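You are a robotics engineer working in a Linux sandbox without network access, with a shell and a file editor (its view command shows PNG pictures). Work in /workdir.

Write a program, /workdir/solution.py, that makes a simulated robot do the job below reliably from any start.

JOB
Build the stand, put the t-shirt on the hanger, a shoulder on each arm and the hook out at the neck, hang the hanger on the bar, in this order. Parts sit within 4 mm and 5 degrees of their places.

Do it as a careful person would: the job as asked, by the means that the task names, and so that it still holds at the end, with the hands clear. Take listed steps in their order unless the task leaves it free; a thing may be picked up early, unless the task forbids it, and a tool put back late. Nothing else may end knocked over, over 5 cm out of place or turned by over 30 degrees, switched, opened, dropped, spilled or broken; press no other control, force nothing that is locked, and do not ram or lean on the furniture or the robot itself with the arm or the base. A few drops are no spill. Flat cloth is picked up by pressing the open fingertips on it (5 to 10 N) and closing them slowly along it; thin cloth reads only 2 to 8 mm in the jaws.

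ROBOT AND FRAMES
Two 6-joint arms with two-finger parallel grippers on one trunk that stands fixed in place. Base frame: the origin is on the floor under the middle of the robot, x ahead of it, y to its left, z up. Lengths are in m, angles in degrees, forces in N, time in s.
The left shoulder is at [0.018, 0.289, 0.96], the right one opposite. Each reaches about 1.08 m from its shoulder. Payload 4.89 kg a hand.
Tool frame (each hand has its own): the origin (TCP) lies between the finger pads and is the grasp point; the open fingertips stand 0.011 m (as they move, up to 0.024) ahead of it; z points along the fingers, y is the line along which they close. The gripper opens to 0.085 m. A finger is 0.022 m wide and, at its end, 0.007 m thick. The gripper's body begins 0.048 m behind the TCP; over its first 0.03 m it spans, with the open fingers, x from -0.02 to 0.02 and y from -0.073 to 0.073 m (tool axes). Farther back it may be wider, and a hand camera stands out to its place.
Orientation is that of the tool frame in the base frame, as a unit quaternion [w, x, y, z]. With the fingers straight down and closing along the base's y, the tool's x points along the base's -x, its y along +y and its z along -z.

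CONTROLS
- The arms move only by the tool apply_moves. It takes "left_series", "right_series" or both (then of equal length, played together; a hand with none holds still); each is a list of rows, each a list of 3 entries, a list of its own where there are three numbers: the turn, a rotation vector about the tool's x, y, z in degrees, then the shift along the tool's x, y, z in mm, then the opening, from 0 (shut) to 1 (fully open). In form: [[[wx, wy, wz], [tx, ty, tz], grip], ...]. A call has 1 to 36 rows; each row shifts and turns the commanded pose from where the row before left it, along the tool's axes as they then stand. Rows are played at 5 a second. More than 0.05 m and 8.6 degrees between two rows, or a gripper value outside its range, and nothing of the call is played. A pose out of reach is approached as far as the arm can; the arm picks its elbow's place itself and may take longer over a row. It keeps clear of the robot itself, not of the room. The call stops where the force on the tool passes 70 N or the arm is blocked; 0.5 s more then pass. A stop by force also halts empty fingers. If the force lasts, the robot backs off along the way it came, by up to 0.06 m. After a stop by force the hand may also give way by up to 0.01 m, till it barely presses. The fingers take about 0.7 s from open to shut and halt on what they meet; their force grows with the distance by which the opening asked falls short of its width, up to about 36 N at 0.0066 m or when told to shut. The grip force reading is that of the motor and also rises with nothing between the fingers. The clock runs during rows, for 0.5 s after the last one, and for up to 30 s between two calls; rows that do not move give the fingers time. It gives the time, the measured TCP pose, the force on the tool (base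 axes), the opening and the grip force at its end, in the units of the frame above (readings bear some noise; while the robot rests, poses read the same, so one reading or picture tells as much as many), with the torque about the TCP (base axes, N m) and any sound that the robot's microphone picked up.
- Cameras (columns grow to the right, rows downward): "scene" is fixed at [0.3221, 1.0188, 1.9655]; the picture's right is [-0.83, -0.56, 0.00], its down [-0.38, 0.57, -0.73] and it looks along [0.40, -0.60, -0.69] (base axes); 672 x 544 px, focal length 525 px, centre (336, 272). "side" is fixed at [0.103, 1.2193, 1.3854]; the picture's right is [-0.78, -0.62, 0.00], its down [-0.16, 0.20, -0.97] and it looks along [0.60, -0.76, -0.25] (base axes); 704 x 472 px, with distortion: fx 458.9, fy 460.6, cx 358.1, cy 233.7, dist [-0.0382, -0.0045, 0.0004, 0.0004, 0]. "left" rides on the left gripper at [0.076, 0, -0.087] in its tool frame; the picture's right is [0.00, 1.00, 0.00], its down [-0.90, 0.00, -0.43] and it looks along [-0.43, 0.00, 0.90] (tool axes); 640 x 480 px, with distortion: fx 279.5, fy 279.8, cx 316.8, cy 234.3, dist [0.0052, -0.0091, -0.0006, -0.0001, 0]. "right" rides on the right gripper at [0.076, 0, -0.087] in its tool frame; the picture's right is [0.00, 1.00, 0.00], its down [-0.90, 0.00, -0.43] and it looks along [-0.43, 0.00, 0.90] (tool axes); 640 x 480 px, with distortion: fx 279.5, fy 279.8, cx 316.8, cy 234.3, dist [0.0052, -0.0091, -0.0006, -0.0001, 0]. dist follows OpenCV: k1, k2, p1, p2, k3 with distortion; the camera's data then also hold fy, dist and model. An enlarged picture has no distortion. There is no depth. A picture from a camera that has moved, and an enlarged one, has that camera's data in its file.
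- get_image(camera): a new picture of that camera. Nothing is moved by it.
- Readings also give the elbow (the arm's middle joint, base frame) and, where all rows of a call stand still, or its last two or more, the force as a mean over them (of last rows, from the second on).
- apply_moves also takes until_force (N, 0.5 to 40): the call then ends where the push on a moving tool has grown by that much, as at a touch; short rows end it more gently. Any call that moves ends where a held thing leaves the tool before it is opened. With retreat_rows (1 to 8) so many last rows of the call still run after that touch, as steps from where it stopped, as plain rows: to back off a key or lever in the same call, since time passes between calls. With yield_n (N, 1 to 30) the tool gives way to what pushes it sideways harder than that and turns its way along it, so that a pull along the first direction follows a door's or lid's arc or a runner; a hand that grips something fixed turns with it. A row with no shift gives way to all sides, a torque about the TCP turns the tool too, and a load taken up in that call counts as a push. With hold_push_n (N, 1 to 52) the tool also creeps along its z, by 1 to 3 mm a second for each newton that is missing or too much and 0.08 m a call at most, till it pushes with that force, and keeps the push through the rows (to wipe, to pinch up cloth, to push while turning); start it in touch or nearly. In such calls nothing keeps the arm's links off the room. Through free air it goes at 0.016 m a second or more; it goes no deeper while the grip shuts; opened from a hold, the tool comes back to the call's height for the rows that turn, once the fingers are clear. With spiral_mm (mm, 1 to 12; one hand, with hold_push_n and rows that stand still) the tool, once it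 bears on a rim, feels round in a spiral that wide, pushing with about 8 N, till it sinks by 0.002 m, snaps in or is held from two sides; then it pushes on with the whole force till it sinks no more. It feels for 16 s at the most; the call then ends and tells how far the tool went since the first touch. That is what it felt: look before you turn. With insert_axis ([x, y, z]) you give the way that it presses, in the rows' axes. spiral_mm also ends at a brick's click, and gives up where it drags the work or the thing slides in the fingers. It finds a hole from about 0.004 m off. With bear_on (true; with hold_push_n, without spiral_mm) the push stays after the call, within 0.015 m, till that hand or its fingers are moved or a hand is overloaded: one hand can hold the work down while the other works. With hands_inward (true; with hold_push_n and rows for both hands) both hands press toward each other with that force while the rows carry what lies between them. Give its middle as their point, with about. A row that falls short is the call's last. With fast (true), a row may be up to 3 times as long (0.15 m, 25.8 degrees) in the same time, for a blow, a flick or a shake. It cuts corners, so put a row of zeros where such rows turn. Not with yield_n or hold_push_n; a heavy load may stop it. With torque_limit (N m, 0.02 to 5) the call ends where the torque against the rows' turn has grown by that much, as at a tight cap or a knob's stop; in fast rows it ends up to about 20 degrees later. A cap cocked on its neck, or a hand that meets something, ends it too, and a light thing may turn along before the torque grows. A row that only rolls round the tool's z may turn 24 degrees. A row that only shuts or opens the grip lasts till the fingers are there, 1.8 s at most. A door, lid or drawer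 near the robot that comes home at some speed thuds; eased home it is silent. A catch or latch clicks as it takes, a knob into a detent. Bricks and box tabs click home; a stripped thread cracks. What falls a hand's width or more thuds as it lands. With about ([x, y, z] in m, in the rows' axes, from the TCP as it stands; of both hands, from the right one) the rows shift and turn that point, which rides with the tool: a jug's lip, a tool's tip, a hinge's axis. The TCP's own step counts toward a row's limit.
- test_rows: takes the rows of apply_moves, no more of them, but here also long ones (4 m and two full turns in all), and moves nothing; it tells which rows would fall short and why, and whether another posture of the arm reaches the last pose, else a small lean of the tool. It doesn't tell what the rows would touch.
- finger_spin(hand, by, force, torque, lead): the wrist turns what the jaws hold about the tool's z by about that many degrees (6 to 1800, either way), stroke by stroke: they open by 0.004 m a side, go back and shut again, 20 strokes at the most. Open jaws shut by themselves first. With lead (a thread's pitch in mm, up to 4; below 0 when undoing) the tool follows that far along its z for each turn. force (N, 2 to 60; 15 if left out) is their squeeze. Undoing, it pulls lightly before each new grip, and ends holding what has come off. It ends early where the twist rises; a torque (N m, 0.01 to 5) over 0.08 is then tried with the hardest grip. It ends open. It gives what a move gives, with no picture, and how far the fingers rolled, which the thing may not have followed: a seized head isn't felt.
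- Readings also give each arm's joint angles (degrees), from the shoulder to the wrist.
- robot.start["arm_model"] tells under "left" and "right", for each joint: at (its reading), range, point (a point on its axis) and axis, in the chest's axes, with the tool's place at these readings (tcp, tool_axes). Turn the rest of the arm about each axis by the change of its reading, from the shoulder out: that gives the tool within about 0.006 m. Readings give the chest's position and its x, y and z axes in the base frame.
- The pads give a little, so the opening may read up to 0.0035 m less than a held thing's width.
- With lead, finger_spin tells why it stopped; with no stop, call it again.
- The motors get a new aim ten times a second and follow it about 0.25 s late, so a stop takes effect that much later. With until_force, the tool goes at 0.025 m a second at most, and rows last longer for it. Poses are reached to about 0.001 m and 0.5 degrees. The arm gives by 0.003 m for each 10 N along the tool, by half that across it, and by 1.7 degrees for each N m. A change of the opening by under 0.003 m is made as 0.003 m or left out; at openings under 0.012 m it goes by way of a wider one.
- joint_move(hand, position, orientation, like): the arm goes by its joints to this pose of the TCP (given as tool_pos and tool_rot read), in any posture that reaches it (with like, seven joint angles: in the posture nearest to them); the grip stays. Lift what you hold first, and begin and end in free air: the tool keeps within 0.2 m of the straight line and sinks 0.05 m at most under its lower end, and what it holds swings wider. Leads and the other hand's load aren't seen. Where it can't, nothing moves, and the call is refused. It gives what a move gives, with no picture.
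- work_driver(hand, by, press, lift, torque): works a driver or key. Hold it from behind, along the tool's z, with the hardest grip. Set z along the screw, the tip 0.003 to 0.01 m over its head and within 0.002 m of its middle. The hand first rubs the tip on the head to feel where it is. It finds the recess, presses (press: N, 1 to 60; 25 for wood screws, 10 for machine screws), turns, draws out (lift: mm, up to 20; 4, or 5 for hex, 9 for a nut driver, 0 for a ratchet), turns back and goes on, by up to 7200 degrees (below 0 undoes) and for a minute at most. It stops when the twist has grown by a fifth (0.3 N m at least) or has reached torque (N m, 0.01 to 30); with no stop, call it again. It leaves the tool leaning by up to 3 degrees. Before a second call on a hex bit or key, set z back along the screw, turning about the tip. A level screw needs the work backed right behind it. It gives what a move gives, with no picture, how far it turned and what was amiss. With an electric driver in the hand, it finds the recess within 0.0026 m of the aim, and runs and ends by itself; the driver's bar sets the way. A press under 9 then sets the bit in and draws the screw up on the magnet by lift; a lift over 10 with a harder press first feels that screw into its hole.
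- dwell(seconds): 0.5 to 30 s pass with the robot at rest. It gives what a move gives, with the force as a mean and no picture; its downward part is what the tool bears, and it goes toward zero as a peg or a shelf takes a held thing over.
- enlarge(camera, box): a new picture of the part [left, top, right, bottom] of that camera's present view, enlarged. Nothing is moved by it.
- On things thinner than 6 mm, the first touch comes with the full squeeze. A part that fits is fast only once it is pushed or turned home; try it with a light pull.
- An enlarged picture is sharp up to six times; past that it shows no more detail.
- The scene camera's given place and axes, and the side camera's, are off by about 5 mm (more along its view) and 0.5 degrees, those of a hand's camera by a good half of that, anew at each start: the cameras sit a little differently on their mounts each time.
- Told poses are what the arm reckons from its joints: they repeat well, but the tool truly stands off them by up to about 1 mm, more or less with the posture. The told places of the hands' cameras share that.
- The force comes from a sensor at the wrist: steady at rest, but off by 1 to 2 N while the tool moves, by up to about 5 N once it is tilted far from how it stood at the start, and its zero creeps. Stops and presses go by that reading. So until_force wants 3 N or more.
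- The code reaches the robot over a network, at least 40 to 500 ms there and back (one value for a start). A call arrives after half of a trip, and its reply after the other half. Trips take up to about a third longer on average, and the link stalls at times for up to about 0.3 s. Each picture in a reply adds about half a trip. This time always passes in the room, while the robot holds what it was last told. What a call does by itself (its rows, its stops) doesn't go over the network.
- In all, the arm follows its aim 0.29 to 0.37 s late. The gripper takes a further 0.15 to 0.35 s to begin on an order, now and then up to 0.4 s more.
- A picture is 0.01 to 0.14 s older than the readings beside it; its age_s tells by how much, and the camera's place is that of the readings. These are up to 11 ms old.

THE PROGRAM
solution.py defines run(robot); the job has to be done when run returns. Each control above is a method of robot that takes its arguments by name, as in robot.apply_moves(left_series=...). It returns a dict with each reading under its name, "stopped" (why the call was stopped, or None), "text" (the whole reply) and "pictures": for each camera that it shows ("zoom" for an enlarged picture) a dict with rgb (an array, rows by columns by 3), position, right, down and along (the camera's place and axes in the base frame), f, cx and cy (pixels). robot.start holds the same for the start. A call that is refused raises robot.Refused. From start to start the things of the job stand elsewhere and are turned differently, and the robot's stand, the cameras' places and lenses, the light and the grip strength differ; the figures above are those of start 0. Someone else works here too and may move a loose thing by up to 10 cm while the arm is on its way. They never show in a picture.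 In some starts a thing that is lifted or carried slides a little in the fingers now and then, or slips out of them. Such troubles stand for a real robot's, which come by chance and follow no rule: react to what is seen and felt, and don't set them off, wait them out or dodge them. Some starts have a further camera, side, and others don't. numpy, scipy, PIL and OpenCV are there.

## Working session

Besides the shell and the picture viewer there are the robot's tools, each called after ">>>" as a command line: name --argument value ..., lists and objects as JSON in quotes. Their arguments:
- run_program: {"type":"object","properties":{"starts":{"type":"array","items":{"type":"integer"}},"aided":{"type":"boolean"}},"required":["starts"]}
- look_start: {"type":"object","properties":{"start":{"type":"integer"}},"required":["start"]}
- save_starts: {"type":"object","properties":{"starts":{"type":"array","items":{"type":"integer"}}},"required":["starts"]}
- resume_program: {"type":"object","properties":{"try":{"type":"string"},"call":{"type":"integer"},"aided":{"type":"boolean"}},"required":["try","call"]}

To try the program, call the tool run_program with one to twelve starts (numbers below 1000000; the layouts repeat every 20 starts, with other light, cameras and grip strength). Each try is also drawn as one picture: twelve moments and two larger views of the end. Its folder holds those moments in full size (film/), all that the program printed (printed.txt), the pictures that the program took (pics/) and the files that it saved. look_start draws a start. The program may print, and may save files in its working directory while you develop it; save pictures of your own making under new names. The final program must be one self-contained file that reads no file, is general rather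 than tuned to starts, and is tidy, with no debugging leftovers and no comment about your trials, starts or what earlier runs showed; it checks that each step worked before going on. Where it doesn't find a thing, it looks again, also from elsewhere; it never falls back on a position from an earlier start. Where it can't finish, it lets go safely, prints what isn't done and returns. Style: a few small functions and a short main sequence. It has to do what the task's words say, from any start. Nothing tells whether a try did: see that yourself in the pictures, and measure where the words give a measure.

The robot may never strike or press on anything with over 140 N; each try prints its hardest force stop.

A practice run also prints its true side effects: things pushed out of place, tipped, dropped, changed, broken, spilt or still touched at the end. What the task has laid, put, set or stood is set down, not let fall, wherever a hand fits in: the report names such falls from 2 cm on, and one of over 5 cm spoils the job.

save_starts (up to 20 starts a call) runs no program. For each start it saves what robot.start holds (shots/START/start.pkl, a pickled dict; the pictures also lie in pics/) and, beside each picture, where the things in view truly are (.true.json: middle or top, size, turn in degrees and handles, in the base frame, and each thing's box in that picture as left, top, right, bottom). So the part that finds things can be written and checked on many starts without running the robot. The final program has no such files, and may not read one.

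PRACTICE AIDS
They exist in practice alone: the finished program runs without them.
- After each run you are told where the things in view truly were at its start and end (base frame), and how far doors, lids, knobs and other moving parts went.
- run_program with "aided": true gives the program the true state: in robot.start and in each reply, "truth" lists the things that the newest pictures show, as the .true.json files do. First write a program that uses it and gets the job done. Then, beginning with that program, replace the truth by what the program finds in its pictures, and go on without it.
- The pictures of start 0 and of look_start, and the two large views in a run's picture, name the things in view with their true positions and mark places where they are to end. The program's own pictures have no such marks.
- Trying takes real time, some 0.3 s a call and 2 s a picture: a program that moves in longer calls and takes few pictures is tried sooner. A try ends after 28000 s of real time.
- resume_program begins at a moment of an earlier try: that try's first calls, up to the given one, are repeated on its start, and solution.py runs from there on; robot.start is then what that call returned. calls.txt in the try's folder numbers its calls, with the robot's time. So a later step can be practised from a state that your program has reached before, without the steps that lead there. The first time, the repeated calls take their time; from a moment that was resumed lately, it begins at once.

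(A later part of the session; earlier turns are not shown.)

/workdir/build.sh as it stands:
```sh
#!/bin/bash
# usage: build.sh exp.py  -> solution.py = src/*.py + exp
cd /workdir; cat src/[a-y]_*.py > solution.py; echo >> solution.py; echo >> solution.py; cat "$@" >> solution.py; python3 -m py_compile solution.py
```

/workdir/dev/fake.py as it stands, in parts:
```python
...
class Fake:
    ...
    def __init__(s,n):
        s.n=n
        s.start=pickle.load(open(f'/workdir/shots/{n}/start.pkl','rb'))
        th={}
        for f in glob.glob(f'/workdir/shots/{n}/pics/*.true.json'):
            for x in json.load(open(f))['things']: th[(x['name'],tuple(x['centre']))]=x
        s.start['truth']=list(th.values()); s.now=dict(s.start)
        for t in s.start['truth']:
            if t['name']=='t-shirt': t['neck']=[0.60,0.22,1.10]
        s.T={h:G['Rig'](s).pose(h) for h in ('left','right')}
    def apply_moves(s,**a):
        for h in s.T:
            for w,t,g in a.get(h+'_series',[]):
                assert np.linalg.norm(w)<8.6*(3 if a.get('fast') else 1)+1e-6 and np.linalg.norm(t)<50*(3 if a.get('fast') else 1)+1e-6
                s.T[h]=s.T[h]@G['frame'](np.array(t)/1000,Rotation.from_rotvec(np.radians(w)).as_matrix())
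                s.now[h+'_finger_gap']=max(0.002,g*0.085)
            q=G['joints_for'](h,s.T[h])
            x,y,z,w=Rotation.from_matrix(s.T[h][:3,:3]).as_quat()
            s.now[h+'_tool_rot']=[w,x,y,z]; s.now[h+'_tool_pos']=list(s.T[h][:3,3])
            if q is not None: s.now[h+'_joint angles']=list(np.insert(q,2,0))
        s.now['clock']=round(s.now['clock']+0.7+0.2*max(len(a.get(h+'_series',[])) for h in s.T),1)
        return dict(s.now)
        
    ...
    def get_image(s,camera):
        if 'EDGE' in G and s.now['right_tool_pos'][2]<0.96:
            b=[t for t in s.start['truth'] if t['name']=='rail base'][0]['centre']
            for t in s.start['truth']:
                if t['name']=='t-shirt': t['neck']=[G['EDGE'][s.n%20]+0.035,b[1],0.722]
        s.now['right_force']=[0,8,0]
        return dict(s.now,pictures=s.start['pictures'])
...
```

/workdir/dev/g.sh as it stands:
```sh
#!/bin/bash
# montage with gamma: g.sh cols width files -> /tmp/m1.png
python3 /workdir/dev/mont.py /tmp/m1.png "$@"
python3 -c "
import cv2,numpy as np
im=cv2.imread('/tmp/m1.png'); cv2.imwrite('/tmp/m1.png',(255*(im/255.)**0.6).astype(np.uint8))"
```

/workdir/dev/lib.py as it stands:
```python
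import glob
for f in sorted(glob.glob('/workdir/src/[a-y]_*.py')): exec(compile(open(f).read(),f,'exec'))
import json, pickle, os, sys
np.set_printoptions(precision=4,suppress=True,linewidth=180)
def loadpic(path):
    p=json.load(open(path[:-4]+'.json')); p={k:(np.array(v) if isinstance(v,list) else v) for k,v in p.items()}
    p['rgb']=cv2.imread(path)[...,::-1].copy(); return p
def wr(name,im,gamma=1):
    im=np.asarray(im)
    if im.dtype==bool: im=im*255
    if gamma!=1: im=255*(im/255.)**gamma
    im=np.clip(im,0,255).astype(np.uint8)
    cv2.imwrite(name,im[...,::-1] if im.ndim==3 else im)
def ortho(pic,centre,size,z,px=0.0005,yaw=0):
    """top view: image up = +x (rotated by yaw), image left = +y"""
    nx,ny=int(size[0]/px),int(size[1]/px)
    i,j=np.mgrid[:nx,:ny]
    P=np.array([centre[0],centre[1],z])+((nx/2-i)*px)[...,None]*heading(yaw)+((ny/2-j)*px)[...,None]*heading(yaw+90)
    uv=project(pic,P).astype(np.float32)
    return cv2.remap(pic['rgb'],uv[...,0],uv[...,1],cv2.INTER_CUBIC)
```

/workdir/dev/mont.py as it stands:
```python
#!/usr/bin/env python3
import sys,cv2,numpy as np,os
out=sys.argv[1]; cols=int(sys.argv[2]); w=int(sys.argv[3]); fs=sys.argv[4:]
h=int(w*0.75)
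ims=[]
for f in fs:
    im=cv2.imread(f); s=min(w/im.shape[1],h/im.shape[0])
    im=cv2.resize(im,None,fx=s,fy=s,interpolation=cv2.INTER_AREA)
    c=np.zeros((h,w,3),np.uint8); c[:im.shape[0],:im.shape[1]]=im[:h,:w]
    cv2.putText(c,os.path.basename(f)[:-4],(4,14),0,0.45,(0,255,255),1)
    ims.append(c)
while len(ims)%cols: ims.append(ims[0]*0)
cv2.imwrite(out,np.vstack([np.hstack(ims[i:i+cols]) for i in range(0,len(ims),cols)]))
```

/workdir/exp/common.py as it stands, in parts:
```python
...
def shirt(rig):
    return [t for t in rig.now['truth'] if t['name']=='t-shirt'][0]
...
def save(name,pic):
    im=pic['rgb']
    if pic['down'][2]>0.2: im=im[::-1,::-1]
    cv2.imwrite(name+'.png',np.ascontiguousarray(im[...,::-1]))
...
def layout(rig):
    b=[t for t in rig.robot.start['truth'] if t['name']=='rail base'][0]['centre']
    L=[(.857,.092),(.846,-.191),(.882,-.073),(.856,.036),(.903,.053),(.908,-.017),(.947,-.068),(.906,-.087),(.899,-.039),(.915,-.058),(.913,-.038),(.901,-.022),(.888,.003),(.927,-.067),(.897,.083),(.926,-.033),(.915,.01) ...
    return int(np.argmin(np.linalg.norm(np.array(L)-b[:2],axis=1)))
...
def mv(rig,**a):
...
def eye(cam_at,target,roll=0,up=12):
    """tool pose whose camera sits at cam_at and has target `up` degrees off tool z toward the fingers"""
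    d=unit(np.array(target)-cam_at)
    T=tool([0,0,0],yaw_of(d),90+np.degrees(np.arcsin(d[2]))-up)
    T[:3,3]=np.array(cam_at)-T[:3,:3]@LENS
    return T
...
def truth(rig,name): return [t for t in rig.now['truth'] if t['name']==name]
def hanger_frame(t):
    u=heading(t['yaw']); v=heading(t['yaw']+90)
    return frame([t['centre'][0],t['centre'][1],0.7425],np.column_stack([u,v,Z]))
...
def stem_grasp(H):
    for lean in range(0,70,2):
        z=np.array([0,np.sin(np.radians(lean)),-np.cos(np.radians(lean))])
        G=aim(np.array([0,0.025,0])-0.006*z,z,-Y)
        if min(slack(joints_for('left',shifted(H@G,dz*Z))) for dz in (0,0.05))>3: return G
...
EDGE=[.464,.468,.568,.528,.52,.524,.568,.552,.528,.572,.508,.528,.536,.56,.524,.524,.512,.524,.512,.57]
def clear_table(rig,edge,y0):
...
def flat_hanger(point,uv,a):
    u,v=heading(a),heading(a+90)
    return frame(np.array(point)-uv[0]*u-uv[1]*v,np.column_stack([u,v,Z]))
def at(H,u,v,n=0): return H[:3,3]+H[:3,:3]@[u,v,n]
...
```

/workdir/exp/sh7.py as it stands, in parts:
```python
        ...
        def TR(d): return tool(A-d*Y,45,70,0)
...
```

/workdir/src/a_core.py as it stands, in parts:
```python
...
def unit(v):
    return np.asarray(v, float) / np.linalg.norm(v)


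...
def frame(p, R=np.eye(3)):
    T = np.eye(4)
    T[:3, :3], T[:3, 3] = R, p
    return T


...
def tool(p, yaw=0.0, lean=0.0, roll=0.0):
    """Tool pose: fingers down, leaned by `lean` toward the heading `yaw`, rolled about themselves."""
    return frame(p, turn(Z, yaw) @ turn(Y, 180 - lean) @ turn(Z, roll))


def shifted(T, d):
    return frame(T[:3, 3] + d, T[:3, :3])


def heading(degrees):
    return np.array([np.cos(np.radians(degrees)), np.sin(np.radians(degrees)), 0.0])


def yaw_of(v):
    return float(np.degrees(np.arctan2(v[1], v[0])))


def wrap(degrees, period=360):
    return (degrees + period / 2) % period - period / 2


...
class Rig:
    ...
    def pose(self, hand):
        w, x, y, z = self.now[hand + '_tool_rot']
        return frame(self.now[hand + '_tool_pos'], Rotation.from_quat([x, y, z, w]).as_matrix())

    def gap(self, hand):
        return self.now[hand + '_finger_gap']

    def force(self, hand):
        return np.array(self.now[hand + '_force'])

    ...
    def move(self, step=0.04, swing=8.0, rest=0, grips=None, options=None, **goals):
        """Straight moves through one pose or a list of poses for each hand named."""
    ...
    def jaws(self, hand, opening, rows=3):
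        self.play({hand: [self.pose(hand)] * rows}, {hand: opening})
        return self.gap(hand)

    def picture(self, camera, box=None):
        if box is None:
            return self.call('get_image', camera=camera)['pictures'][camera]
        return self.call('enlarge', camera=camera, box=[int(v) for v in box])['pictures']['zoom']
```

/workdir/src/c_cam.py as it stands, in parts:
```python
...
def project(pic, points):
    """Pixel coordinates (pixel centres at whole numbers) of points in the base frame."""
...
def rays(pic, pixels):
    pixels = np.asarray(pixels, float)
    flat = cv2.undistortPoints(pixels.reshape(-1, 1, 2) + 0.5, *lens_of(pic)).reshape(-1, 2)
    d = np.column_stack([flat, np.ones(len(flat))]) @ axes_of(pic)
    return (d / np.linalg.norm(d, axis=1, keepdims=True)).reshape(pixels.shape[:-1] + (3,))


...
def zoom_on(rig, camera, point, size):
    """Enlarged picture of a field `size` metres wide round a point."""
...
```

View /tmp/m1.png

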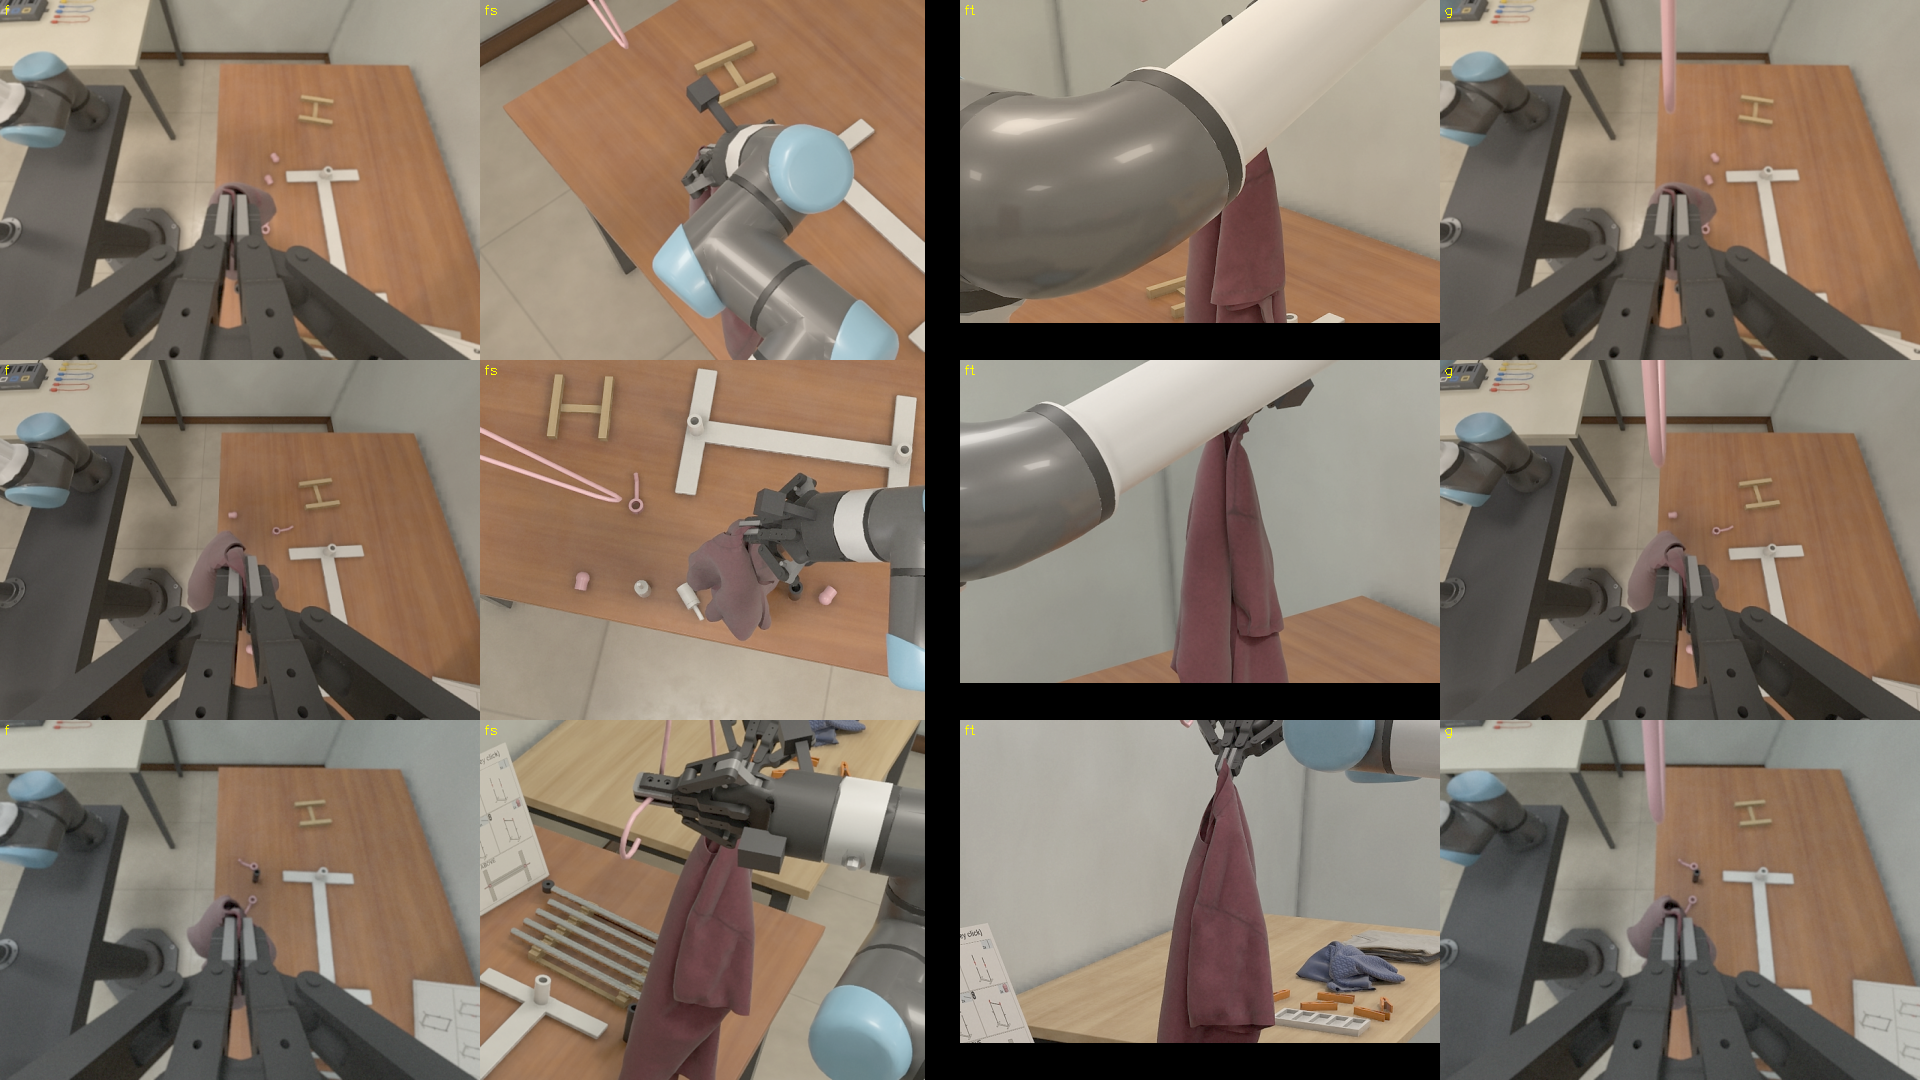

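```bash
cd /workdir; cat > /tmp/tri.py <<'E'
exec(open('/workdir/dev/lib.py').read())
def meet(lines):
    A=sum(np.eye(3)-np.outer(d,d) for p,d in lines); b=sum((np.eye(3)-np.outer(d,d))@p for p,d in lines)
    return np.linalg.solve(A,b)
F,L=heading(45),heading(135)
for s,N,pts in [(16,[0.617,0.184,1.082],[[(243,204),(232,133)],[(297,305),(270,301)]]),(18,[0.63,0.179,1.082],[[(238,208),(223,144)],[(286,312),(264,302)]]),(14,[0.627,0.178,1.085],[[(229,209),(225,127)],[(283,314),(253,297)]])]:
    fs=sorted(glob.glob(f'/workdir/runs/012_start{s}/pics/*_right.png')); print([os.path.basename(f) for f in fs[:6]])
    a,b=loadpic(fs[2]),loadpic(fs[3])
    print(a['position'],b['position'])
    for pa,pb in pts:
        ls=[(p['position'],rays(p,np.array([639-u/0.75,479-v/0.75]))) for p,(u,v) in ((a,pa),(b,pb))]
        P=meet(ls); d=P-N; print(s,P,'F L Z',np.array([d@F,d@L,d[2]]),[np.linalg.norm(np.cross(P-p,r)) for p,r in ls])
    print('N in a,b',(np.array([639,479])-project(a,N))*.75,(np.array([639,479])-project(b,N))*.75)
E
python3 /tmp/tri.py; grep 'a roll' runs/012_start14/log.txt
```

```text
['000_right.png', '007_right.png', '009_right.png', '012_right.png', '014_right.png', '017_right.png']
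[0.4318 0.0232 1.0536] [0.5302 0.0692 1.039 ]
16 [0.5969 0.1854 1.1382] F L Z [-0.0132  0.0152  0.0562] [np.float64(0.0004990771035357532), np.float64(0.0004990771035357064)]
16 [0.6402 0.1539 1.0348] F L Z [-0.0049 -0.0376 -0.0472] [np.float64(6.128775614722326e-05), np.float64(6.128775614736069e-05)]
N in a,b [257.1747 255.6778] [230.6875 210.9991]
['000_right.png', '007_right.png', '009_right.png', '011_right.png', '014_right.png', '016_right.png']
[0.4322 0.0225 1.0541] [0.5659 0.1031 0.9842]
18 [0.6003 0.1979 1.1366] F L Z [-0.0076  0.0344  0.0546] [np.float64(4.603823214786926e-05), np.float64(4.603823214784125e-05)]
18 [0.6473 0.1698 1.0272] F L Z [ 0.0057 -0.0187 -0.0548] [np.float64(0.002051448834130863), np.float64(0.0020514488341309934)]
N in a,b [267.9302 256.1069] [247.335  203.8828]
['000_right.png', '007_right.png', '009_right.png', '011_right.png', '014_right.png', '016_right.png']
[0.4329 0.0228 1.0538] [0.5305 0.0769 1.0332]
14 [0.5858 0.2    1.132 ] F L Z [-0.0135  0.0447  0.047 ] [np.float64(0.001858598485045165), np.float64(0.001858598485045253)]
14 [0.6202 0.1567 1.0295] F L Z [-0.0198 -0.0102 -0.0555] [np.float64(3.0256035897430932e-05), np.float64(3.0256035897474815e-05)]
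N in a,b [266.7964 253.8977] [263.0108 205.4907]
t=16.8 a roll -140.46227152342223 gaps 0.002 0.0851 F [-0.2  2.  -0.5] [-0.8  2.7 -4.6] TL [-0.32, -0.02, -0.13] neck [0.617, 0.184, 1.082]
```

```bash
cd /workdir; sed -n '/^def run/,$p' runs/011_start0/solution.py; for s in 0 11 13 14 15 16 18; do echo == $s; cat runs/011_start$s/printed.txt | cut -c1-220 | head -24; cat runs/011_start$s/log.txt 2>/dev/null | cut -c1-200; done | grep -i -E "==|pull|stretch" | head -60
```

```text
def run(robot):
    rig=Rig(robot)
    n=layout(rig)
    kind={16:'stretch',18:'stretch',15:'ridge',13:'edge',11:'edge2',14:'spread',0:'ear'}[n]
    log=open('log.txt','w')
    def note(m):
        s=shirt(rig); log.write(f"t={rig.now['clock']} {m} gaps {rig.gap('left')} {rig.gap('right')} F {rig.force('left')} {rig.force('right')} neck {s['neck']} own {s['own_corners']}\n"); log.flush()
    C=np.array([0.63,0.24,1.40]); f=45; F=heading(f); L=heading(f+90); roll=-158
    def hand(p,r=0): 
        T=aim(p,F,-Z); return frame(p,turn(F,r)@T[:3,:3])
    N=np.array([0.59,0.195,1.08])
    mv(rig,left=tool([0.6,0.45,1.05],-45),right=hand(N-0.15*F))
    p=take_sleeve(rig)
    mv(rig,left=[tool([p[0],p[1],1.0],-45),tool(C+[0,0.12,0],-20,15,roll/2),tool(C,-20,15,roll)],rest=4)
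    save('a',rig.picture('right')); note('a')
    N=np.array(shirt(rig)['neck'])
    g,r,op={'stretch':((0.01,0.04,-0.12),0,1.0),'ridge':((0.02,0.015,0.08),0,0.5),'ear':((0.008,0.03,0.06),0,0.6),
            'edge':((0.02,-0.016,0.012),-25,0.35),'edge2':((0.012,-0.008,0.025),-25,0.3),'spread':((0.035,0.0,0.0),-25,0)}[kind]
    G=N+g[0]*F+g[1]*L+g[2]*Z
    mv(rig,right=hand(G-0.06*F,r),grips={'right':op})
    save('b',rig.picture('right'))
    mv(rig,right=hand(G,r),step=0.015)
    save('c',rig.picture('right'))
    rig.jaws('right',1 if kind=='spread' else 0,1)
    save('d',rig.picture('right')); save('ds',zoom_on(rig,'scene',N,0.45)); note('grasp')
    if kind=='stretch':
        A=np.array([0.66,0.26,1.3])
        TL=tool(A,-45,40,-60)
        def TR(d): return tool(A-d*Y,45,70,0)
        mv(rig,left=TL,right=TR(0.36),rest=2)
        for k,d in enumerate(np.arange(0.38,0.75,0.025)):
            mv(rig,right=TR(d),step=0.0125,rest=2)
            save(f's{k}',zoom_on(rig,'scene',A-0.3*Y,0.7)); 
            if k%2==0: save(f't{k}',zoom_on(rig,'side',A-0.3*Y-0.1*Z,0.8))
            note(f'd {d:.3f}')
            if min(rig.gap('left'),rig.gap('right'))<0.0007 or abs(rig.force('left')[1])>32: break
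        return
    rig.jaws('left',0.6,1)
    C2=np.array([0.62,0.05,1.36])
    view=eye(np.array([0.42,0.28,1.27]),C2-0.1*Z)
    mv(rig,left=tool(C+[0,0.15,0.0],-20,15,-80))
    mv(rig,left=[tool([0.55,0.42,1.38],-40,30,0),view])
    if kind=='spread':
        mv(rig,right=tool(C2,45,100),rest=2)
        save('v0',zoom_on(rig,'left',C2-0.08*Z,0.4)); save('v1',rig.picture('right')); save('v2',zoom_on(rig,'scene',C2-0.1*Z,0.5)); note('v'); return
    for k,ro in enumerate((0,70,-70,-140)):
        mv(rig,right=tool(C2,30,20,ro),rest=2)
        save(f'v{k}',zoom_on(rig,'left',C2-0.1*Z,0.4)); note(f'v{k}')
== 0
== 11
== 13
== 14
== 15
== 16
== 18
```

```bash
cd /workdir; cut -c1-260 runs/011_start16/log.txt runs/011_start18/log.txt; ls runs/011_start16; R=runs/011_start16; dev/g.sh 3 640 $R/s0.png $R/s4.png $R/s8.png $R/t0.png $R/t4.png $R/t8.png
```

```text
t=15.8 a gaps 0.0024 0.0853 F [ 0.   0.1 -0.6] [ 0.6  0.4 -0.5] neck [0.627, 0.177, 1.087] own [[0.63, 0.239, 0.993], [0.653, 0.274, 0.813], [0.552, 0.23, 0.842], [0.632, 0.241, 1.359]]
t=25.2 grasp gaps 0.0024 0.0027 F [-0.1 -0.3 -1. ] [ 0.6 -0.2 -0.8] neck [0.622, 0.183, 1.084] own [[0.655, 0.24, 0.994], [0.67, 0.293, 0.813], [0.611, 0.239, 0.842], [0.632, 0.241, 1.359]]
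t=32.5 d 0.380 gaps 0.0024 0.0027 F [-0.5 -1.8 -0.2] [ 0.4  1.7 -1.4] neck [0.679, -0.021, 1.303] own [[0.711, 0.202, 0.915], [0.681, -0.037, 0.918], [0.636, -0.116, 1.17], [0.689, 0.242, 1.277]]
t=35.6 d 0.405 gaps 0.0024 0.0032 F [-0.7 -2.6 -0.2] [-0.1  1.4 -2. ] neck [0.664, -0.027, 1.332] own [[0.72, 0.188, 0.926], [0.684, -0.047, 0.921], [0.637, -0.139, 1.17], [0.688, 0.241, 1.279]]
t=38.1 d 0.430 gaps 0.0019 0.0027 F [-0.4 -4.6 -0.5] [ 0.2  3.9 -1. ] neck [0.661, -0.041, 1.338] own [[0.703, 0.225, 0.926], [0.652, -0.115, 0.878], [0.657, -0.163, 1.167], [0.686, 0.238, 1.281]]
t=41.3 d 0.455 gaps 0.0019 0.0032 F [-1.  -8.9  0.1] [ 0.   9.5 -2.1] neck [0.669, -0.055, 1.342] own [[0.708, 0.213, 0.937], [0.641, -0.102, 0.885], [0.653, -0.185, 1.167], [0.685, 0.236, 1.283]]
t=43.9 d 0.480 gaps 0.0019 0.0032 F [ -1.1 -15.4   0.8] [ 1.3 14.3 -1.9] neck [0.674, -0.071, 1.338] own [[0.714, 0.197, 0.946], [0.64, -0.087, 0.893], [0.647, -0.214, 1.166], [0.683, 0.233, 1.285]]
t=46.9 d 0.505 gaps 0.0024 0.0032 F [ -0.7 -20.2   0.5] [ 1.3 19.6 -2.8] neck [0.686, -0.09, 1.335] own [[0.717, 0.181, 0.954], [0.645, -0.084, 0.903], [0.635, -0.243, 1.17], [0.679, 0.23, 1.284]]
t=49.5 d 0.530 gaps 0.0024 0.0032 F [ -1.2 -29.5   0.8] [ 0.9 29.  -3.5] neck [0.691, -0.105, 1.33] own [[0.713, 0.163, 0.958], [0.641, -0.094, 0.912], [0.623, -0.269, 1.178], [0.678, 0.226, 1.285]]
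t=52.5 d 0.555 gaps 0.0024 0.0032 F [ -1.2 -40.6   1.2] [ 0.  39.4 -3.2] neck [0.695, -0.12, 1.324] own [[0.71, 0.146, 0.96], [0.642, -0.104, 0.918], [0.618, -0.296, 1.183], [0.675, 0.221, 1.288]]
t=15.1 a gaps 0.0021 0.0852 F [ 0.4  0.4 -0.8] [-1.3  3.4  0.9] neck [0.649, 0.18, 1.079] own [[0.632, 0.238, 0.989], [0.648, 0.291, 0.809], [0.559, 0.237, 0.837], [0.626, 0.25, 1.362]]
t=23.2 grasp gaps 0.0021 0.0024 F [ 0.4  0.1 -1.3] [-2.   3.1  0.6] neck [0.645, 0.174, 1.079] own [[0.66, 0.237, 0.99], [0.659, 0.301, 0.809], [0.625, 0.237, 0.837], [0.627, 0.25, 1.361]]
t=29.8 d 0.380 gaps 0.0021 0.0024 F [ 0.3 -1.3 -1.7] [-1.2  2.9 -1. ] neck [0.671, -0.025, 1.313] own [[0.71, 0.231, 0.914], [0.656, -0.105, 0.871], [0.688, -0.121, 1.165], [0.688, 0.252, 1.281]]
t=32.2 d 0.405 gaps 0.0021 0.0024 F [ 0.3 -2.  -1.7] [-1.   3.1 -0.9] neck [0.652, -0.035, 1.327] own [[0.715, 0.218, 0.923], [0.657, -0.112, 0.871], [0.687, -0.144, 1.165], [0.689, 0.25, 1.281]]
t=34.4 d 0.430 gaps 0.0021 0.0024 F [ 0.3 -4.2 -1.4] [-1.   5.7 -0.9] neck [0.651, -0.051, 1.328] own [[0.725, 0.203, 0.935], [0.659, -0.112, 0.871], [0.684, -0.167, 1.164], [0.689, 0.247, 1.282]]
t=36.9 d 0.455 gaps 0.0021 0.0024 F [ 0.2 -7.9 -1. ] [-0.8  9.5 -1.5] neck [0.648, -0.067, 1.327] own [[0.727, 0.188, 0.945], [0.658, -0.11, 0.876], [0.679, -0.189, 1.165], [0.689, 0.244, 1.284]]
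t=39.1 d 0.480 gaps 0.0021 0.0024 F [ 0.  -9.3 -1.6] [-0.7 11.  -0.9] neck [0.643, -0.089, 1.328] own [[0.726, 0.184, 0.965], [0.661, -0.106, 0.881], [0.674, -0.212, 1.164], [0.68, 0.232, 1.295]]
t=41.7 d 0.505 gaps 0.0021 0.0027 F [ -0.4 -16.1  -1.4] [-0.4 18.  -1.6] neck [0.643, -0.106, 1.327] own [[0.722, 0.167, 0.971], [0.669, -0.098, 0.892], [0.668, -0.232, 1.164], [0.679, 0.228, 1.295]]
t=44.0 d 0.530 gaps 0.0024 0.0027 F [ -0.5 -23.7  -1. ] [-0.7 25.6 -1.4] neck [0.646, -0.123, 1.329] own [[0.721, 0.15, 0.978], [0.672, -0.099, 0.902], [0.664, -0.254, 1.164], [0.678, 0.222, 1.294]]
t=46.5 d 0.555 gaps 0.0027 0.0033 F [ -0.1 -33.   -0.5] [-0.5 35.2 -1.8] neck [0.655, -0.136, 1.333] own [[0.719, 0.134, 0.979], [0.675, -0.114, 0.908], [0.648, -0.278, 1.167], [0.678, 0.217, 1.294]]
a.png
b.png
c.png
calls.txt
d.png
ds.png
film
film.png
log.txt
pics
printed.txt
s0.png
s1.png
s2.png
s3.png
s4.png
s5.png
s6.png
s7.png
solution.py
t0.png
t2.png
t4.png
t6.png[ WARN:0@0.032] global loadsave.cpp:275 findDecoder imread_('runs/011_start16/s8.png'): can't open/read file: check file path/integrity
Traceback (most recent call last):
  File "/workdir/dev/mont.py", line 7, in <module>
    im=cv2.imread(f); s=min(w/im.shape[1],h/im.shape[0])
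                              ^^^^^^^^
AttributeError: 'NoneType' object has no attribute 'shape'
```

View /tmp/m1.png

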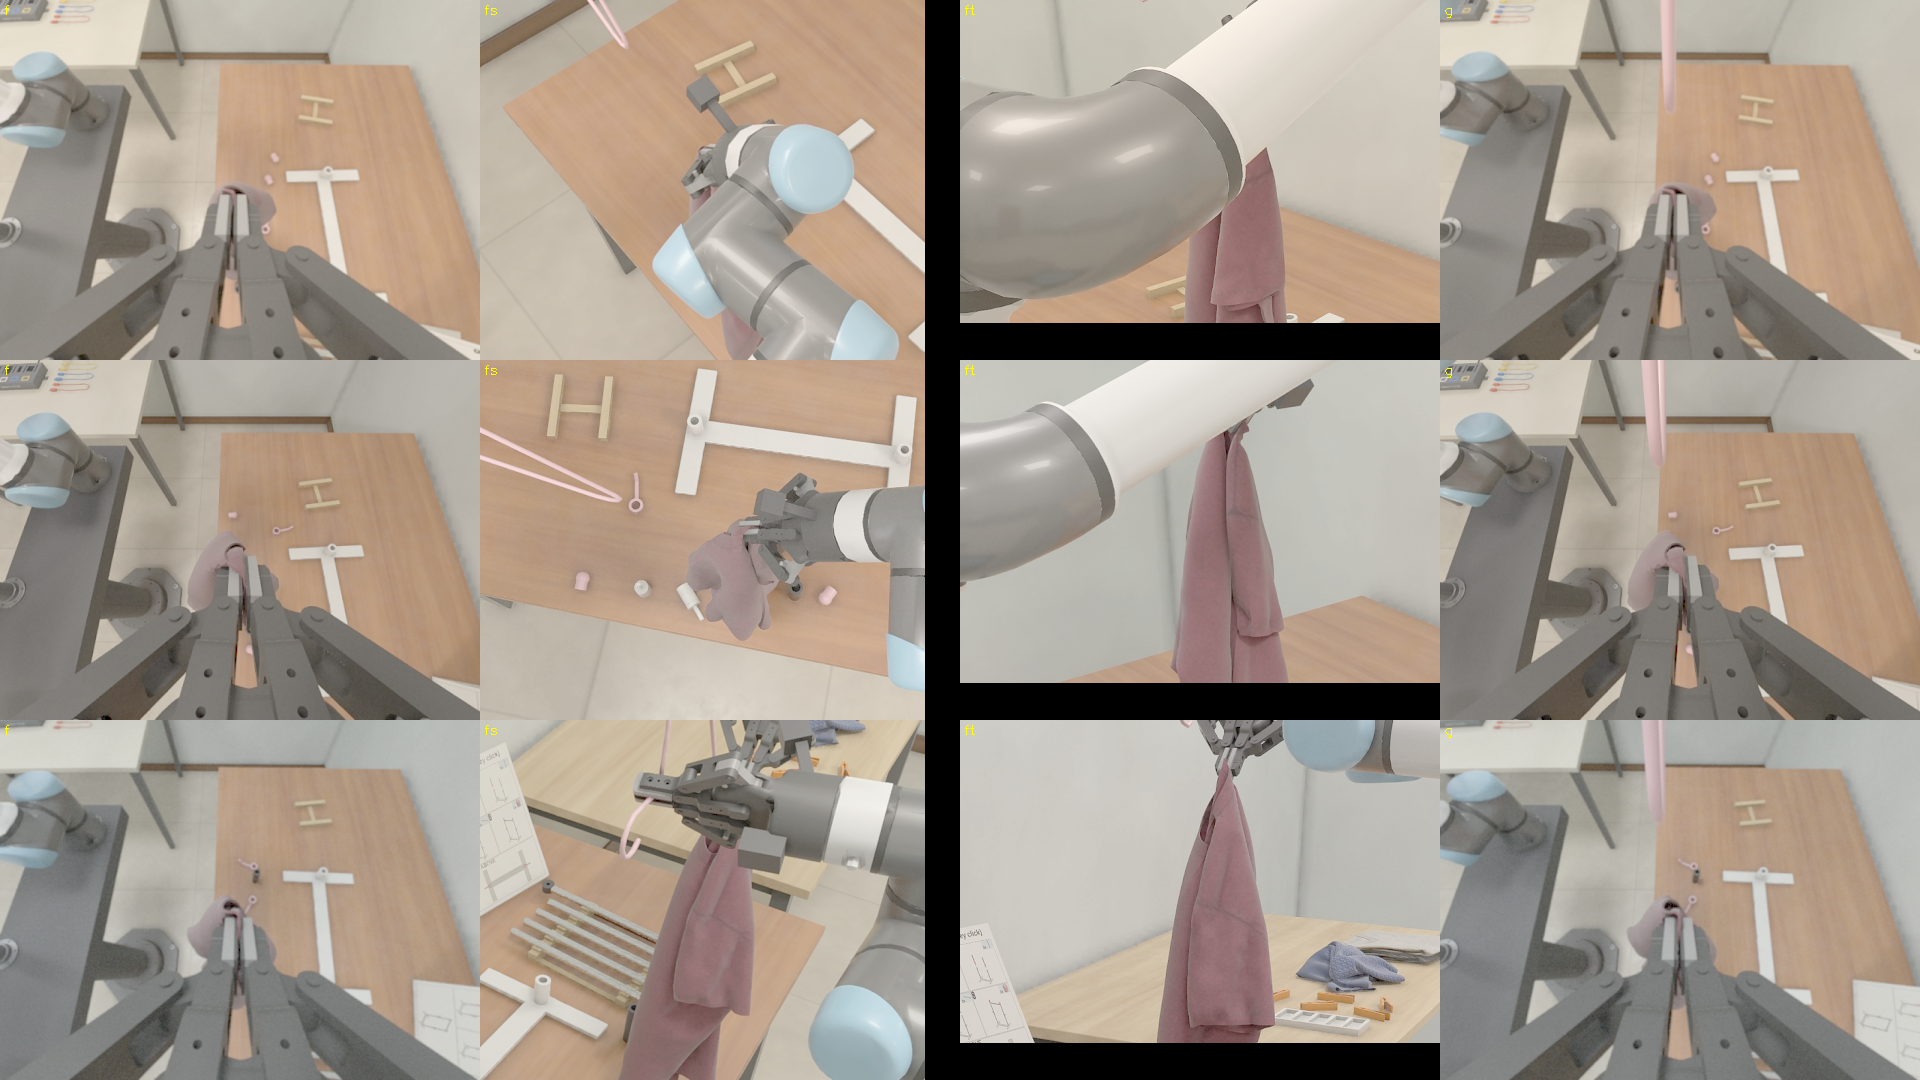

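```bash
cd /workdir; R=runs/011_start16; dev/g.sh 2 800 $R/s1.png $R/s7.png $R/t2.png $R/t6.png
```

```text
(no output)
```

View /tmp/m1.png

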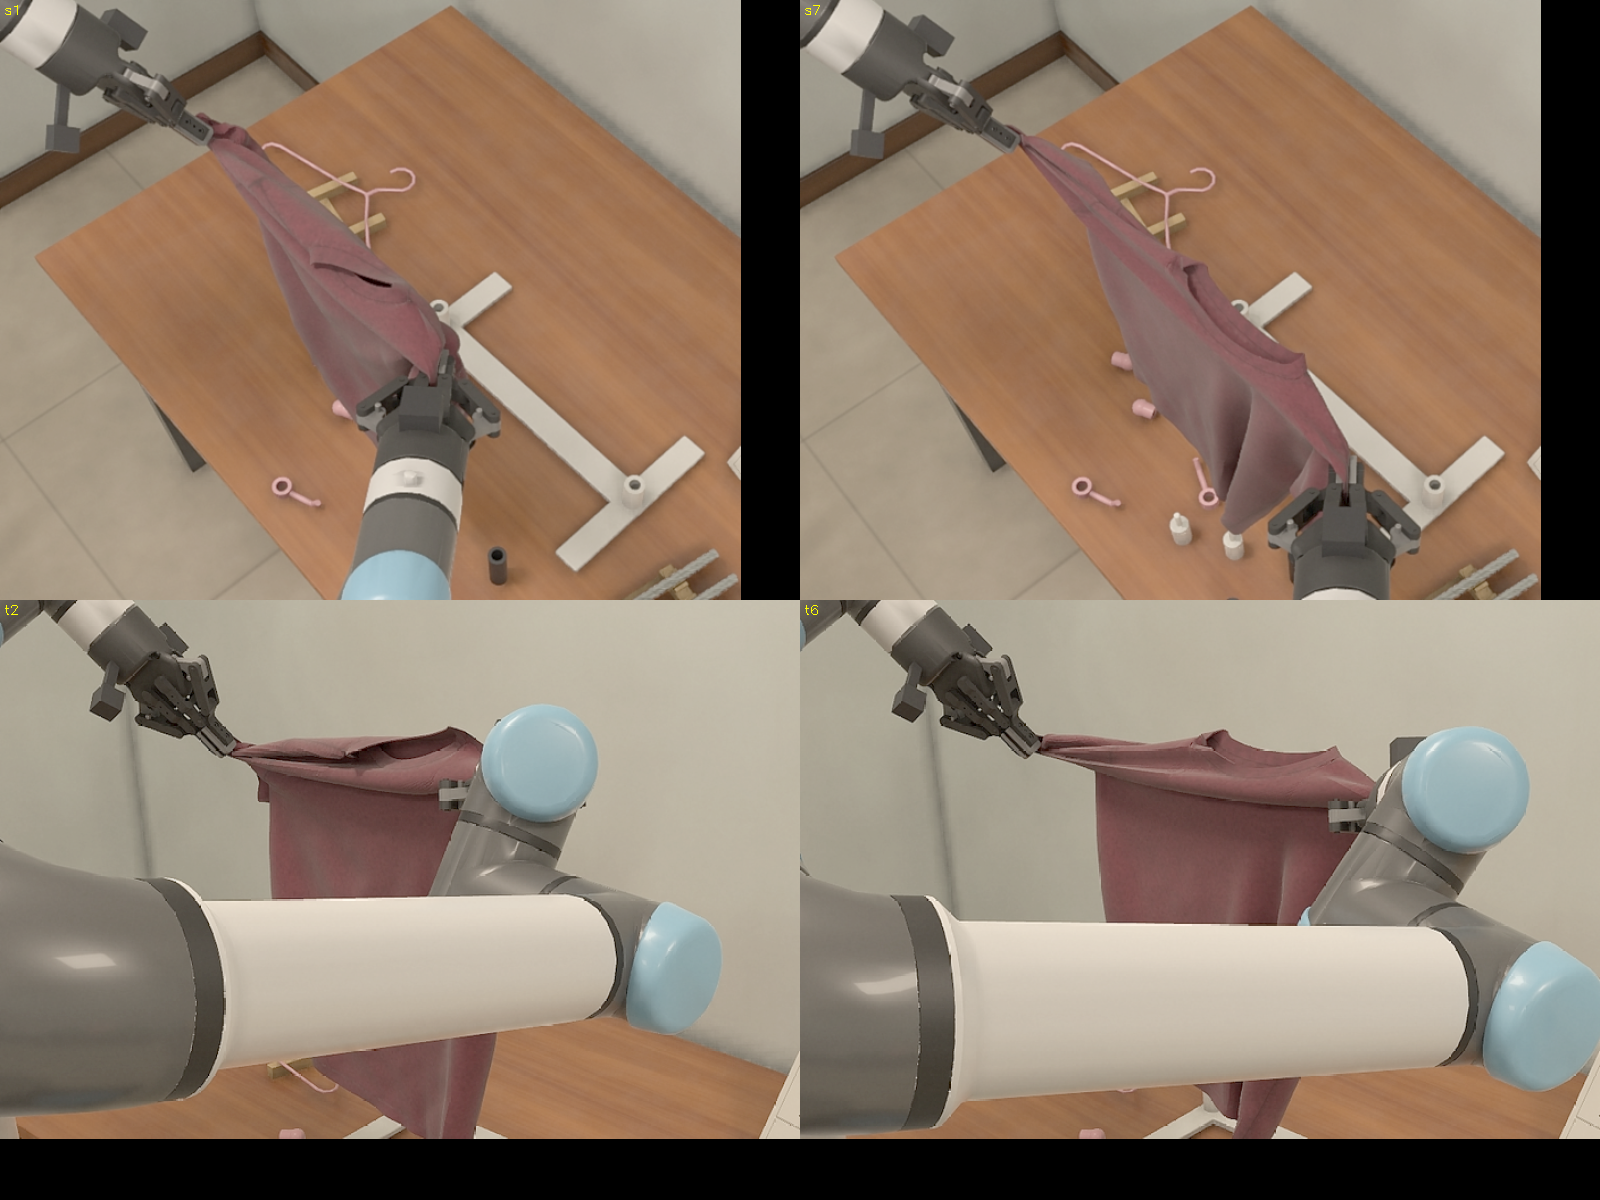

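```bash
cd /workdir; cat > exp/sh12.py <<'E'
NOSE=np.array([-0.166,-0.080]); TIP1=(0.184,-0.080)
def ring_way(rho):
    way=[[(-0.06,-0.126,45),(-0.11,-0.122,28)],[(-0.155,-0.080-rho+0.002,5)]]
    for d in (-25,-50,-75,-100):
        m=heading(d+90)[:2]; p=NOSE-rho*m-0.005*heading(d)[:2]
        way.append([(p[0],p[1],max(d,-90))])
    way.append([(-0.19,-0.035,-90),(-0.15,-0.012,-90)]); way.append([(-0.085,0.02,-75)])
    return way
def run(robot):
    rig=Rig(robot)
    n=layout(rig)
    #          kind az slide depth  a      b     rho
    kind,az,slide,deep,pa,pb,rho={
      0:('A',-90,0.035,0.010,0,-45,0.042), 11:('A',-90,0.035,0.010,-30,-20,0.047), 14:('A',-80,0.05,0.008,-15,-45,0.042), 15:('A',-90,0.02,0.012,-30,-45,0.047),
      16:('A',-80,0.04,0.006,-15,-10,0.040), 1:('A',-70,0.045,0.008,-30,-45,0.047), 3:('A',-100,0.035,0.008,0,-20,0.042),
      13:('T',-90,0.035,0.010,0.06,0.745,0.042), 18:('T',-80,0.02,0.010,0.075,0.75,0.047), 10:('T',-90,0.045,0.008,0.075,0.755,0.042),
      5:('T',-80,0.03,0.010,0.05,0.743,0.047), 12:('T',-70,0.035,0.008,0.09,0.76,0.042)}[n]
    log=open('log.txt','w')
    def note(m):
        s=shirt(rig); log.write(f"t={rig.now['clock']} {m} gaps {rig.gap('left')} {rig.gap('right')} F {rig.force('left')} {rig.force('right')} T {rig.now['left_torque']} neck {s['neck']} {[(t['yaw'],t['tilt']) for t in truth(rig,'hanger')]}\n"); log.flush()
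    base=truth(rig,'rail base')[0]['centre']; edge=EDGE[n]; y0=base[1]+0.01
    H0=hanger_frame(truth(rig,'hanger')[0]); p=np.array(shirt(rig)['corners'][0])
    if kind=='T': clear_table(rig,edge,y0)
    C=np.array([0.63,0.24,1.40]); F=heading(45); L=heading(135); roll=-150-(az+90)+180
    N=np.array([0.62,0.18,1.10]); T=tool([p[0],p[1],0.85],135)
    mv(rig,left=[tool([0.6,0.4,1.05],67),T],right=[tool([0.55,-0.1,1.15],30,45),tool(N-0.15*F,45,90)],grips={'left':0.6,'right':1})
    mv(rig,left=shifted(T,-0.106*Z)); rig.jaws('left',0,1)
    mv(rig,left=[shifted(T,0.15*Z),tool(C+[0,0.12,0],45,8),tool(C,-20,15,roll)],rest=6)
    rig.picture('right')
    d=wrap(az-yaw_of(np.array(shirt(rig)['neck'])-C-[0.002,0.008,0])); roll-=d
    mv(rig,left=tool(C,-20,15,roll),swing=4,rest=5)
    save('a',rig.picture('right')); note(f'a roll {roll}')
    N=np.array(shirt(rig)['neck']); along=unit(-0.45*L-0.89*Z); out=np.cross(along,F); out*=np.sign(out@-L)
    G=N+deep*F
    mv(rig,right=[tool(G-0.09*F,45,90,-25),tool(G-0.05*F,45,90,-25)],grips={'right':0.27}); save('b',rig.picture('right'))
    G2=G+slide*along+0.012*out-0.1*slide*F
    mv(rig,right=[tool(G,45,90,-25),tool(G+0.012*out,45,90,-25),tool(G2,45,90,-25)],step=0.015); save('c',rig.picture('right'))
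    rig.jaws('right',0,1); save('d',rig.picture('right')); note('grasp')
    if rig.gap('right')<0.0007: return
    span=np.linalg.norm(C-G2)-0.012
    GH=stem_grasp(H0); TH=H0@GH
    def fetch():
        mv(rig,left=[shifted(TH,[-0.12,0,0.2]),shifted(TH,0.05*Z)],grips={'left':0.35})
        mv(rig,left=TH,step=0.025); rig.jaws('left',0,1)
    def snap(name,M,size=0.6):
        save(name,rig.picture('right')); save(name+'l',rig.picture('left')); save(name+'s',zoom_on(rig,'scene',M,size))
        if 'side' in robot.start['pictures'] and kind=='A': save(name+'t',zoom_on(rig,'side',M,size))
        note(name)
    def both(TL,TR,**a):
        s=rig.move(left=TL,right=TR,**a)
        log.write(f"   {s} off L {rig.pose('left')[:3,3]-TL[-1][:3,3]} R {rig.pose('right')[:3,3]-TR[-1][:3,3]}\n")
        return s
    if kind=='A':
        P=np.array([0.47,-0.04,1.26]); TR=tool(P,45,pa,90)
        mv(rig,left=[tool([0.68,0.26,1.33],-20,15,roll),tool(P+0.26*F+0.03*L-0.1*Z,-20,15,0)],right=[tool([0.54,0.05,1.17],45,50,30),tool(P,45,15,90)])
        rig.jaws('left',0.6,1)
        mv(rig,left=tool([0.72,0.35,1.2],-10,10),right=TR)
        fetch()
        FLIP=np.diag([-1.0,1,-1,1])
        def hanger(point,uv,al):
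            u=F*np.cos(np.radians(al))+Z*np.sin(np.radians(al)); v=-F*np.sin(np.radians(al))+Z*np.cos(np.radians(al))
            return frame(np.array(point)-uv[0]*u-uv[1]*v,np.column_stack([u,v,np.cross(u,v)]))@FLIP@GH
        zt=TR[:3,2]; m=np.cross(zt,L); m*=np.sign(m@F)
        al=-155+pa*0.5; dd=-90+pa-al
        def nose(y,z): return hanger(P+y*m+z*zt,(0.166,-0.080),al)
        mv(rig,left=[shifted(TH,0.05*Z),tool([0.78,0.4,1.05],-20,45,-60),nose(0.12,0.04)])
        M=P+0.08*F-0.1*Z
        mv(rig,left=nose(0.036,0.016),step=0.03); snap('e',M)
        mv(rig,left=[nose(0.031,0.032),nose(0.02,0.045),nose(0,0.051)],step=0.01); snap('f',M)
        vb=-0.0975-0.006-0.024*np.sin(np.radians(dd))-0.009*np.cos(np.radians(dd))
        mv(rig,left=[hanger(P,(0.12,vb),al),hanger(P,(0.07,vb),al)],step=0.02); snap('g',M)
        mv(rig,left=hanger(P,(-0.01,vb),al),step=0.02); snap('h',M)
        way=ring_way(rho); als=[-100,-75,pb-10,pb-5,pb,pb,pb*0.5,0]; was=al
        for k,(st,a1) in enumerate(zip(way,als)):
            TL,TRs=[],[]
            for i,(u,v,d) in enumerate(st):
                a=was+(a1-was)*(i+1)/len(st); TL.append(hanger(P,(u,v),a)); TRs.append(tool(P,45,90+a+d,90))
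            was=a1
            s=both(TL,TRs,step=0.015,swing=7,rest=1); snap(f'i{k}',M)
            if s or rig.gap('right')<0.0007: return
            if k==2 and np.linalg.norm(rig.force('right'))<8: return
        rig.jaws('right',0.4,1)
        mv(rig,right=[shifted(rig.pose('right'),0.06*Z),tool([0.45,-0.28,1.3],45,40),tool([0.78,-0.25,1.15],95,60)],left=[shifted(rig.pose('left'),[0.01,0.02,0.0]),tool([0.58,0.15,1.35],-35,90),tool([0.58,0.2,1.35],-20,90)],rest=3)
        snap('z',np.array([0.58,0.2,1.15]),0.9)
        return
    de=-10; S,A=heading(de),heading(de+90); h,zh=pa,pb
    sk=0.10; wide=np.sqrt(span**2-sk**2)-0.01
    Q=np.array([edge+0.07,y0-0.07,0.72]); top=base[0]-0.11-Q[0]
    def lay(s,z,f):
        R=Q+s*S+(z+0.024)*Z
        return tool(Q+(s+sk*f)*S+wide*A+(0.024+max(z-sk*(1-f),0.012))*Z,-50,30,30-60*f),tool(R,de+90,20)
    W=[lay(top-0.03,0.52,0),lay(top+0.01,0.36,0),lay(top,top+0.06,0),lay(top/2,top/2+h+0.02,0.4),lay(0,h,1)]
    mv(rig,left=[tool([0.68,0.3,1.33],-30,20,roll),W[0][0]],right=[tool([0.64,0.05,1.17],60,55,-10),W[0][1]],rest=3)
    save('es',zoom_on(rig,'scene',Q+[0.1,0.1,0.3],0.9))
    mv(rig,left=[q[0] for q in W[1:]],right=[q[1] for q in W[1:]],step=0.03)
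    rig.jaws('left',0.6,1)
    mv(rig,left=[shifted(W[-1][0],[-0.01,0.04,0.06]),tool([0.7,0.42,1.0],0)])
    fetch()
    def flat(s,l,a,z=zh): return flat_hanger(Q+s*S+l*A+(z-0.72)*Z,TIP1,de+a)
    M=Q+0.04*S+0.06*A+0.03*Z
    start=flat(-0.06,0.03,30)@GH
    mv(rig,left=[shifted(TH,0.05*Z),tool([0.7,0.4,0.95],50),shifted(start,[-0.02,0.08,0.08]),start]); snap('e',M)
    mv(rig,left=[flat(0.03,0.045,30)@GH,flat(0.085,0.09,45)@GH],step=0.02); snap('f',M)
    H3,H4=flat(0.105,0.17,62),flat(0.12,0.26,75); up=0.72+h+0.024-zh
    mv(rig,left=H3@GH,right=tool(at(H3,0.03,-0.115,up*0.85),de+90,25),step=0.02); snap('g',M)
    mv(rig,left=H4@GH,right=tool(at(H4,-0.06,-0.125,0.04),de+90,30),step=0.02); snap('h',M)
    H=flat(0.14,0.26,75,0.81)
    for k,st in enumerate(ring_way(rho)):
        TRs=[tool(at(H,u,v,-0.004+0.02*(d==45)+0.025*(k>5)),min(75,de+75+d),55 if k<7 else 35) for u,v,d in st]
        s=both([H@GH]*len(st),TRs,step=0.015,swing=7,rest=1); snap(f'i{k}',M)
        if s or rig.gap('right')<0.0007: return
        if k==2 and np.linalg.norm(rig.force('right'))<8: return
    rig.jaws('right',0.4,1); T=rig.pose('left')
    mv(rig,right=[shifted(rig.pose('right'),[-0.02,-0.03,0.08]),tool([edge+0.02,y0-0.25,1.0],50,25)]); snap('y',M)
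    mv(rig,left=[shifted(T,0.15*Z),tool([0.6,0.22,1.15],90,30),tool([0.6,0.22,1.3],30,70),tool([0.6,0.2,1.35],-20,90)],right=[tool([0.5,-0.25,1.0],50,45)]*2+[tool([0.6,-0.25,1.15],70,60),tool([0.78,-0.25,1.15],95,60)],rest=3)
    snap('z',np.array([0.58,0.2,1.15]),0.9)
E
./build.sh exp/common.py exp/sh12.py
sed -i "s/t\['neck'\]=\[0.60,0.22,1.10\]/t['neck']=[0.627,0.178,1.085]/; s/if 'EDGE' in G and s.now/if False and s.now/; s/s.now\['right_force'\]=\[0,8,0\]/s.now['right_force']=[0,18,0]/" dev/fake.py
python3 - <<'E'
import re
s=open('/workdir/dev/fake.py').read()
s=s.replace("            q=G['joints_for'](h,s.T[h])\n","            q=G['joints_for'](h,s.T[h])\n            if G['slack'](q)<0: sys.stderr.write(f'{s.n} {h} t={s.now[\"clock\"]} bad {q}\\n')\n")
open('/workdir/dev/fake.py','w').write(s)
E
python3 dev/fake.py 0 11 14 15 16 1 3 13 18 10 5 12
```

```text
0 ok 66.5
11 ok 68.1
14 ok 66.7
15 ok 66.9
16 ok 67.9
1 ok 67.7
3 ok 67.1
13 
run:492 > mv:292 Failed('left no reach [ 32.043  49.148  76.722 113.908  90.967 175.444] [ 0.622 -0.015  0.751]')
18 
run:491 > mv:292 Failed('left no reach [ 33.466  40.355  95.763 134.124  90.158 175.469] [ 0.519 -0.043  0.756]')
10 
run:491 > mv:292 Failed('left no reach [ 32.952  41.966  89.138 119.149  91.048 175.062] [ 0.516 -0.03   0.761]')
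5 
run:492 > mv:292 Failed('left no reach [ 27.83   40.014  97.956 135.978  90.173 175.033] [0.585 0.036 0.749]')
12 
run:492 > mv:292 Failed('left no reach [ 25.045  43.448  84.803 112.313  91.419 175.044] [0.598 0.055 0.766]')0 right t=54.2 bad None
14 right t=54.4 bad None
15 right t=54.6 bad None
1 right t=55.4 bad None
```

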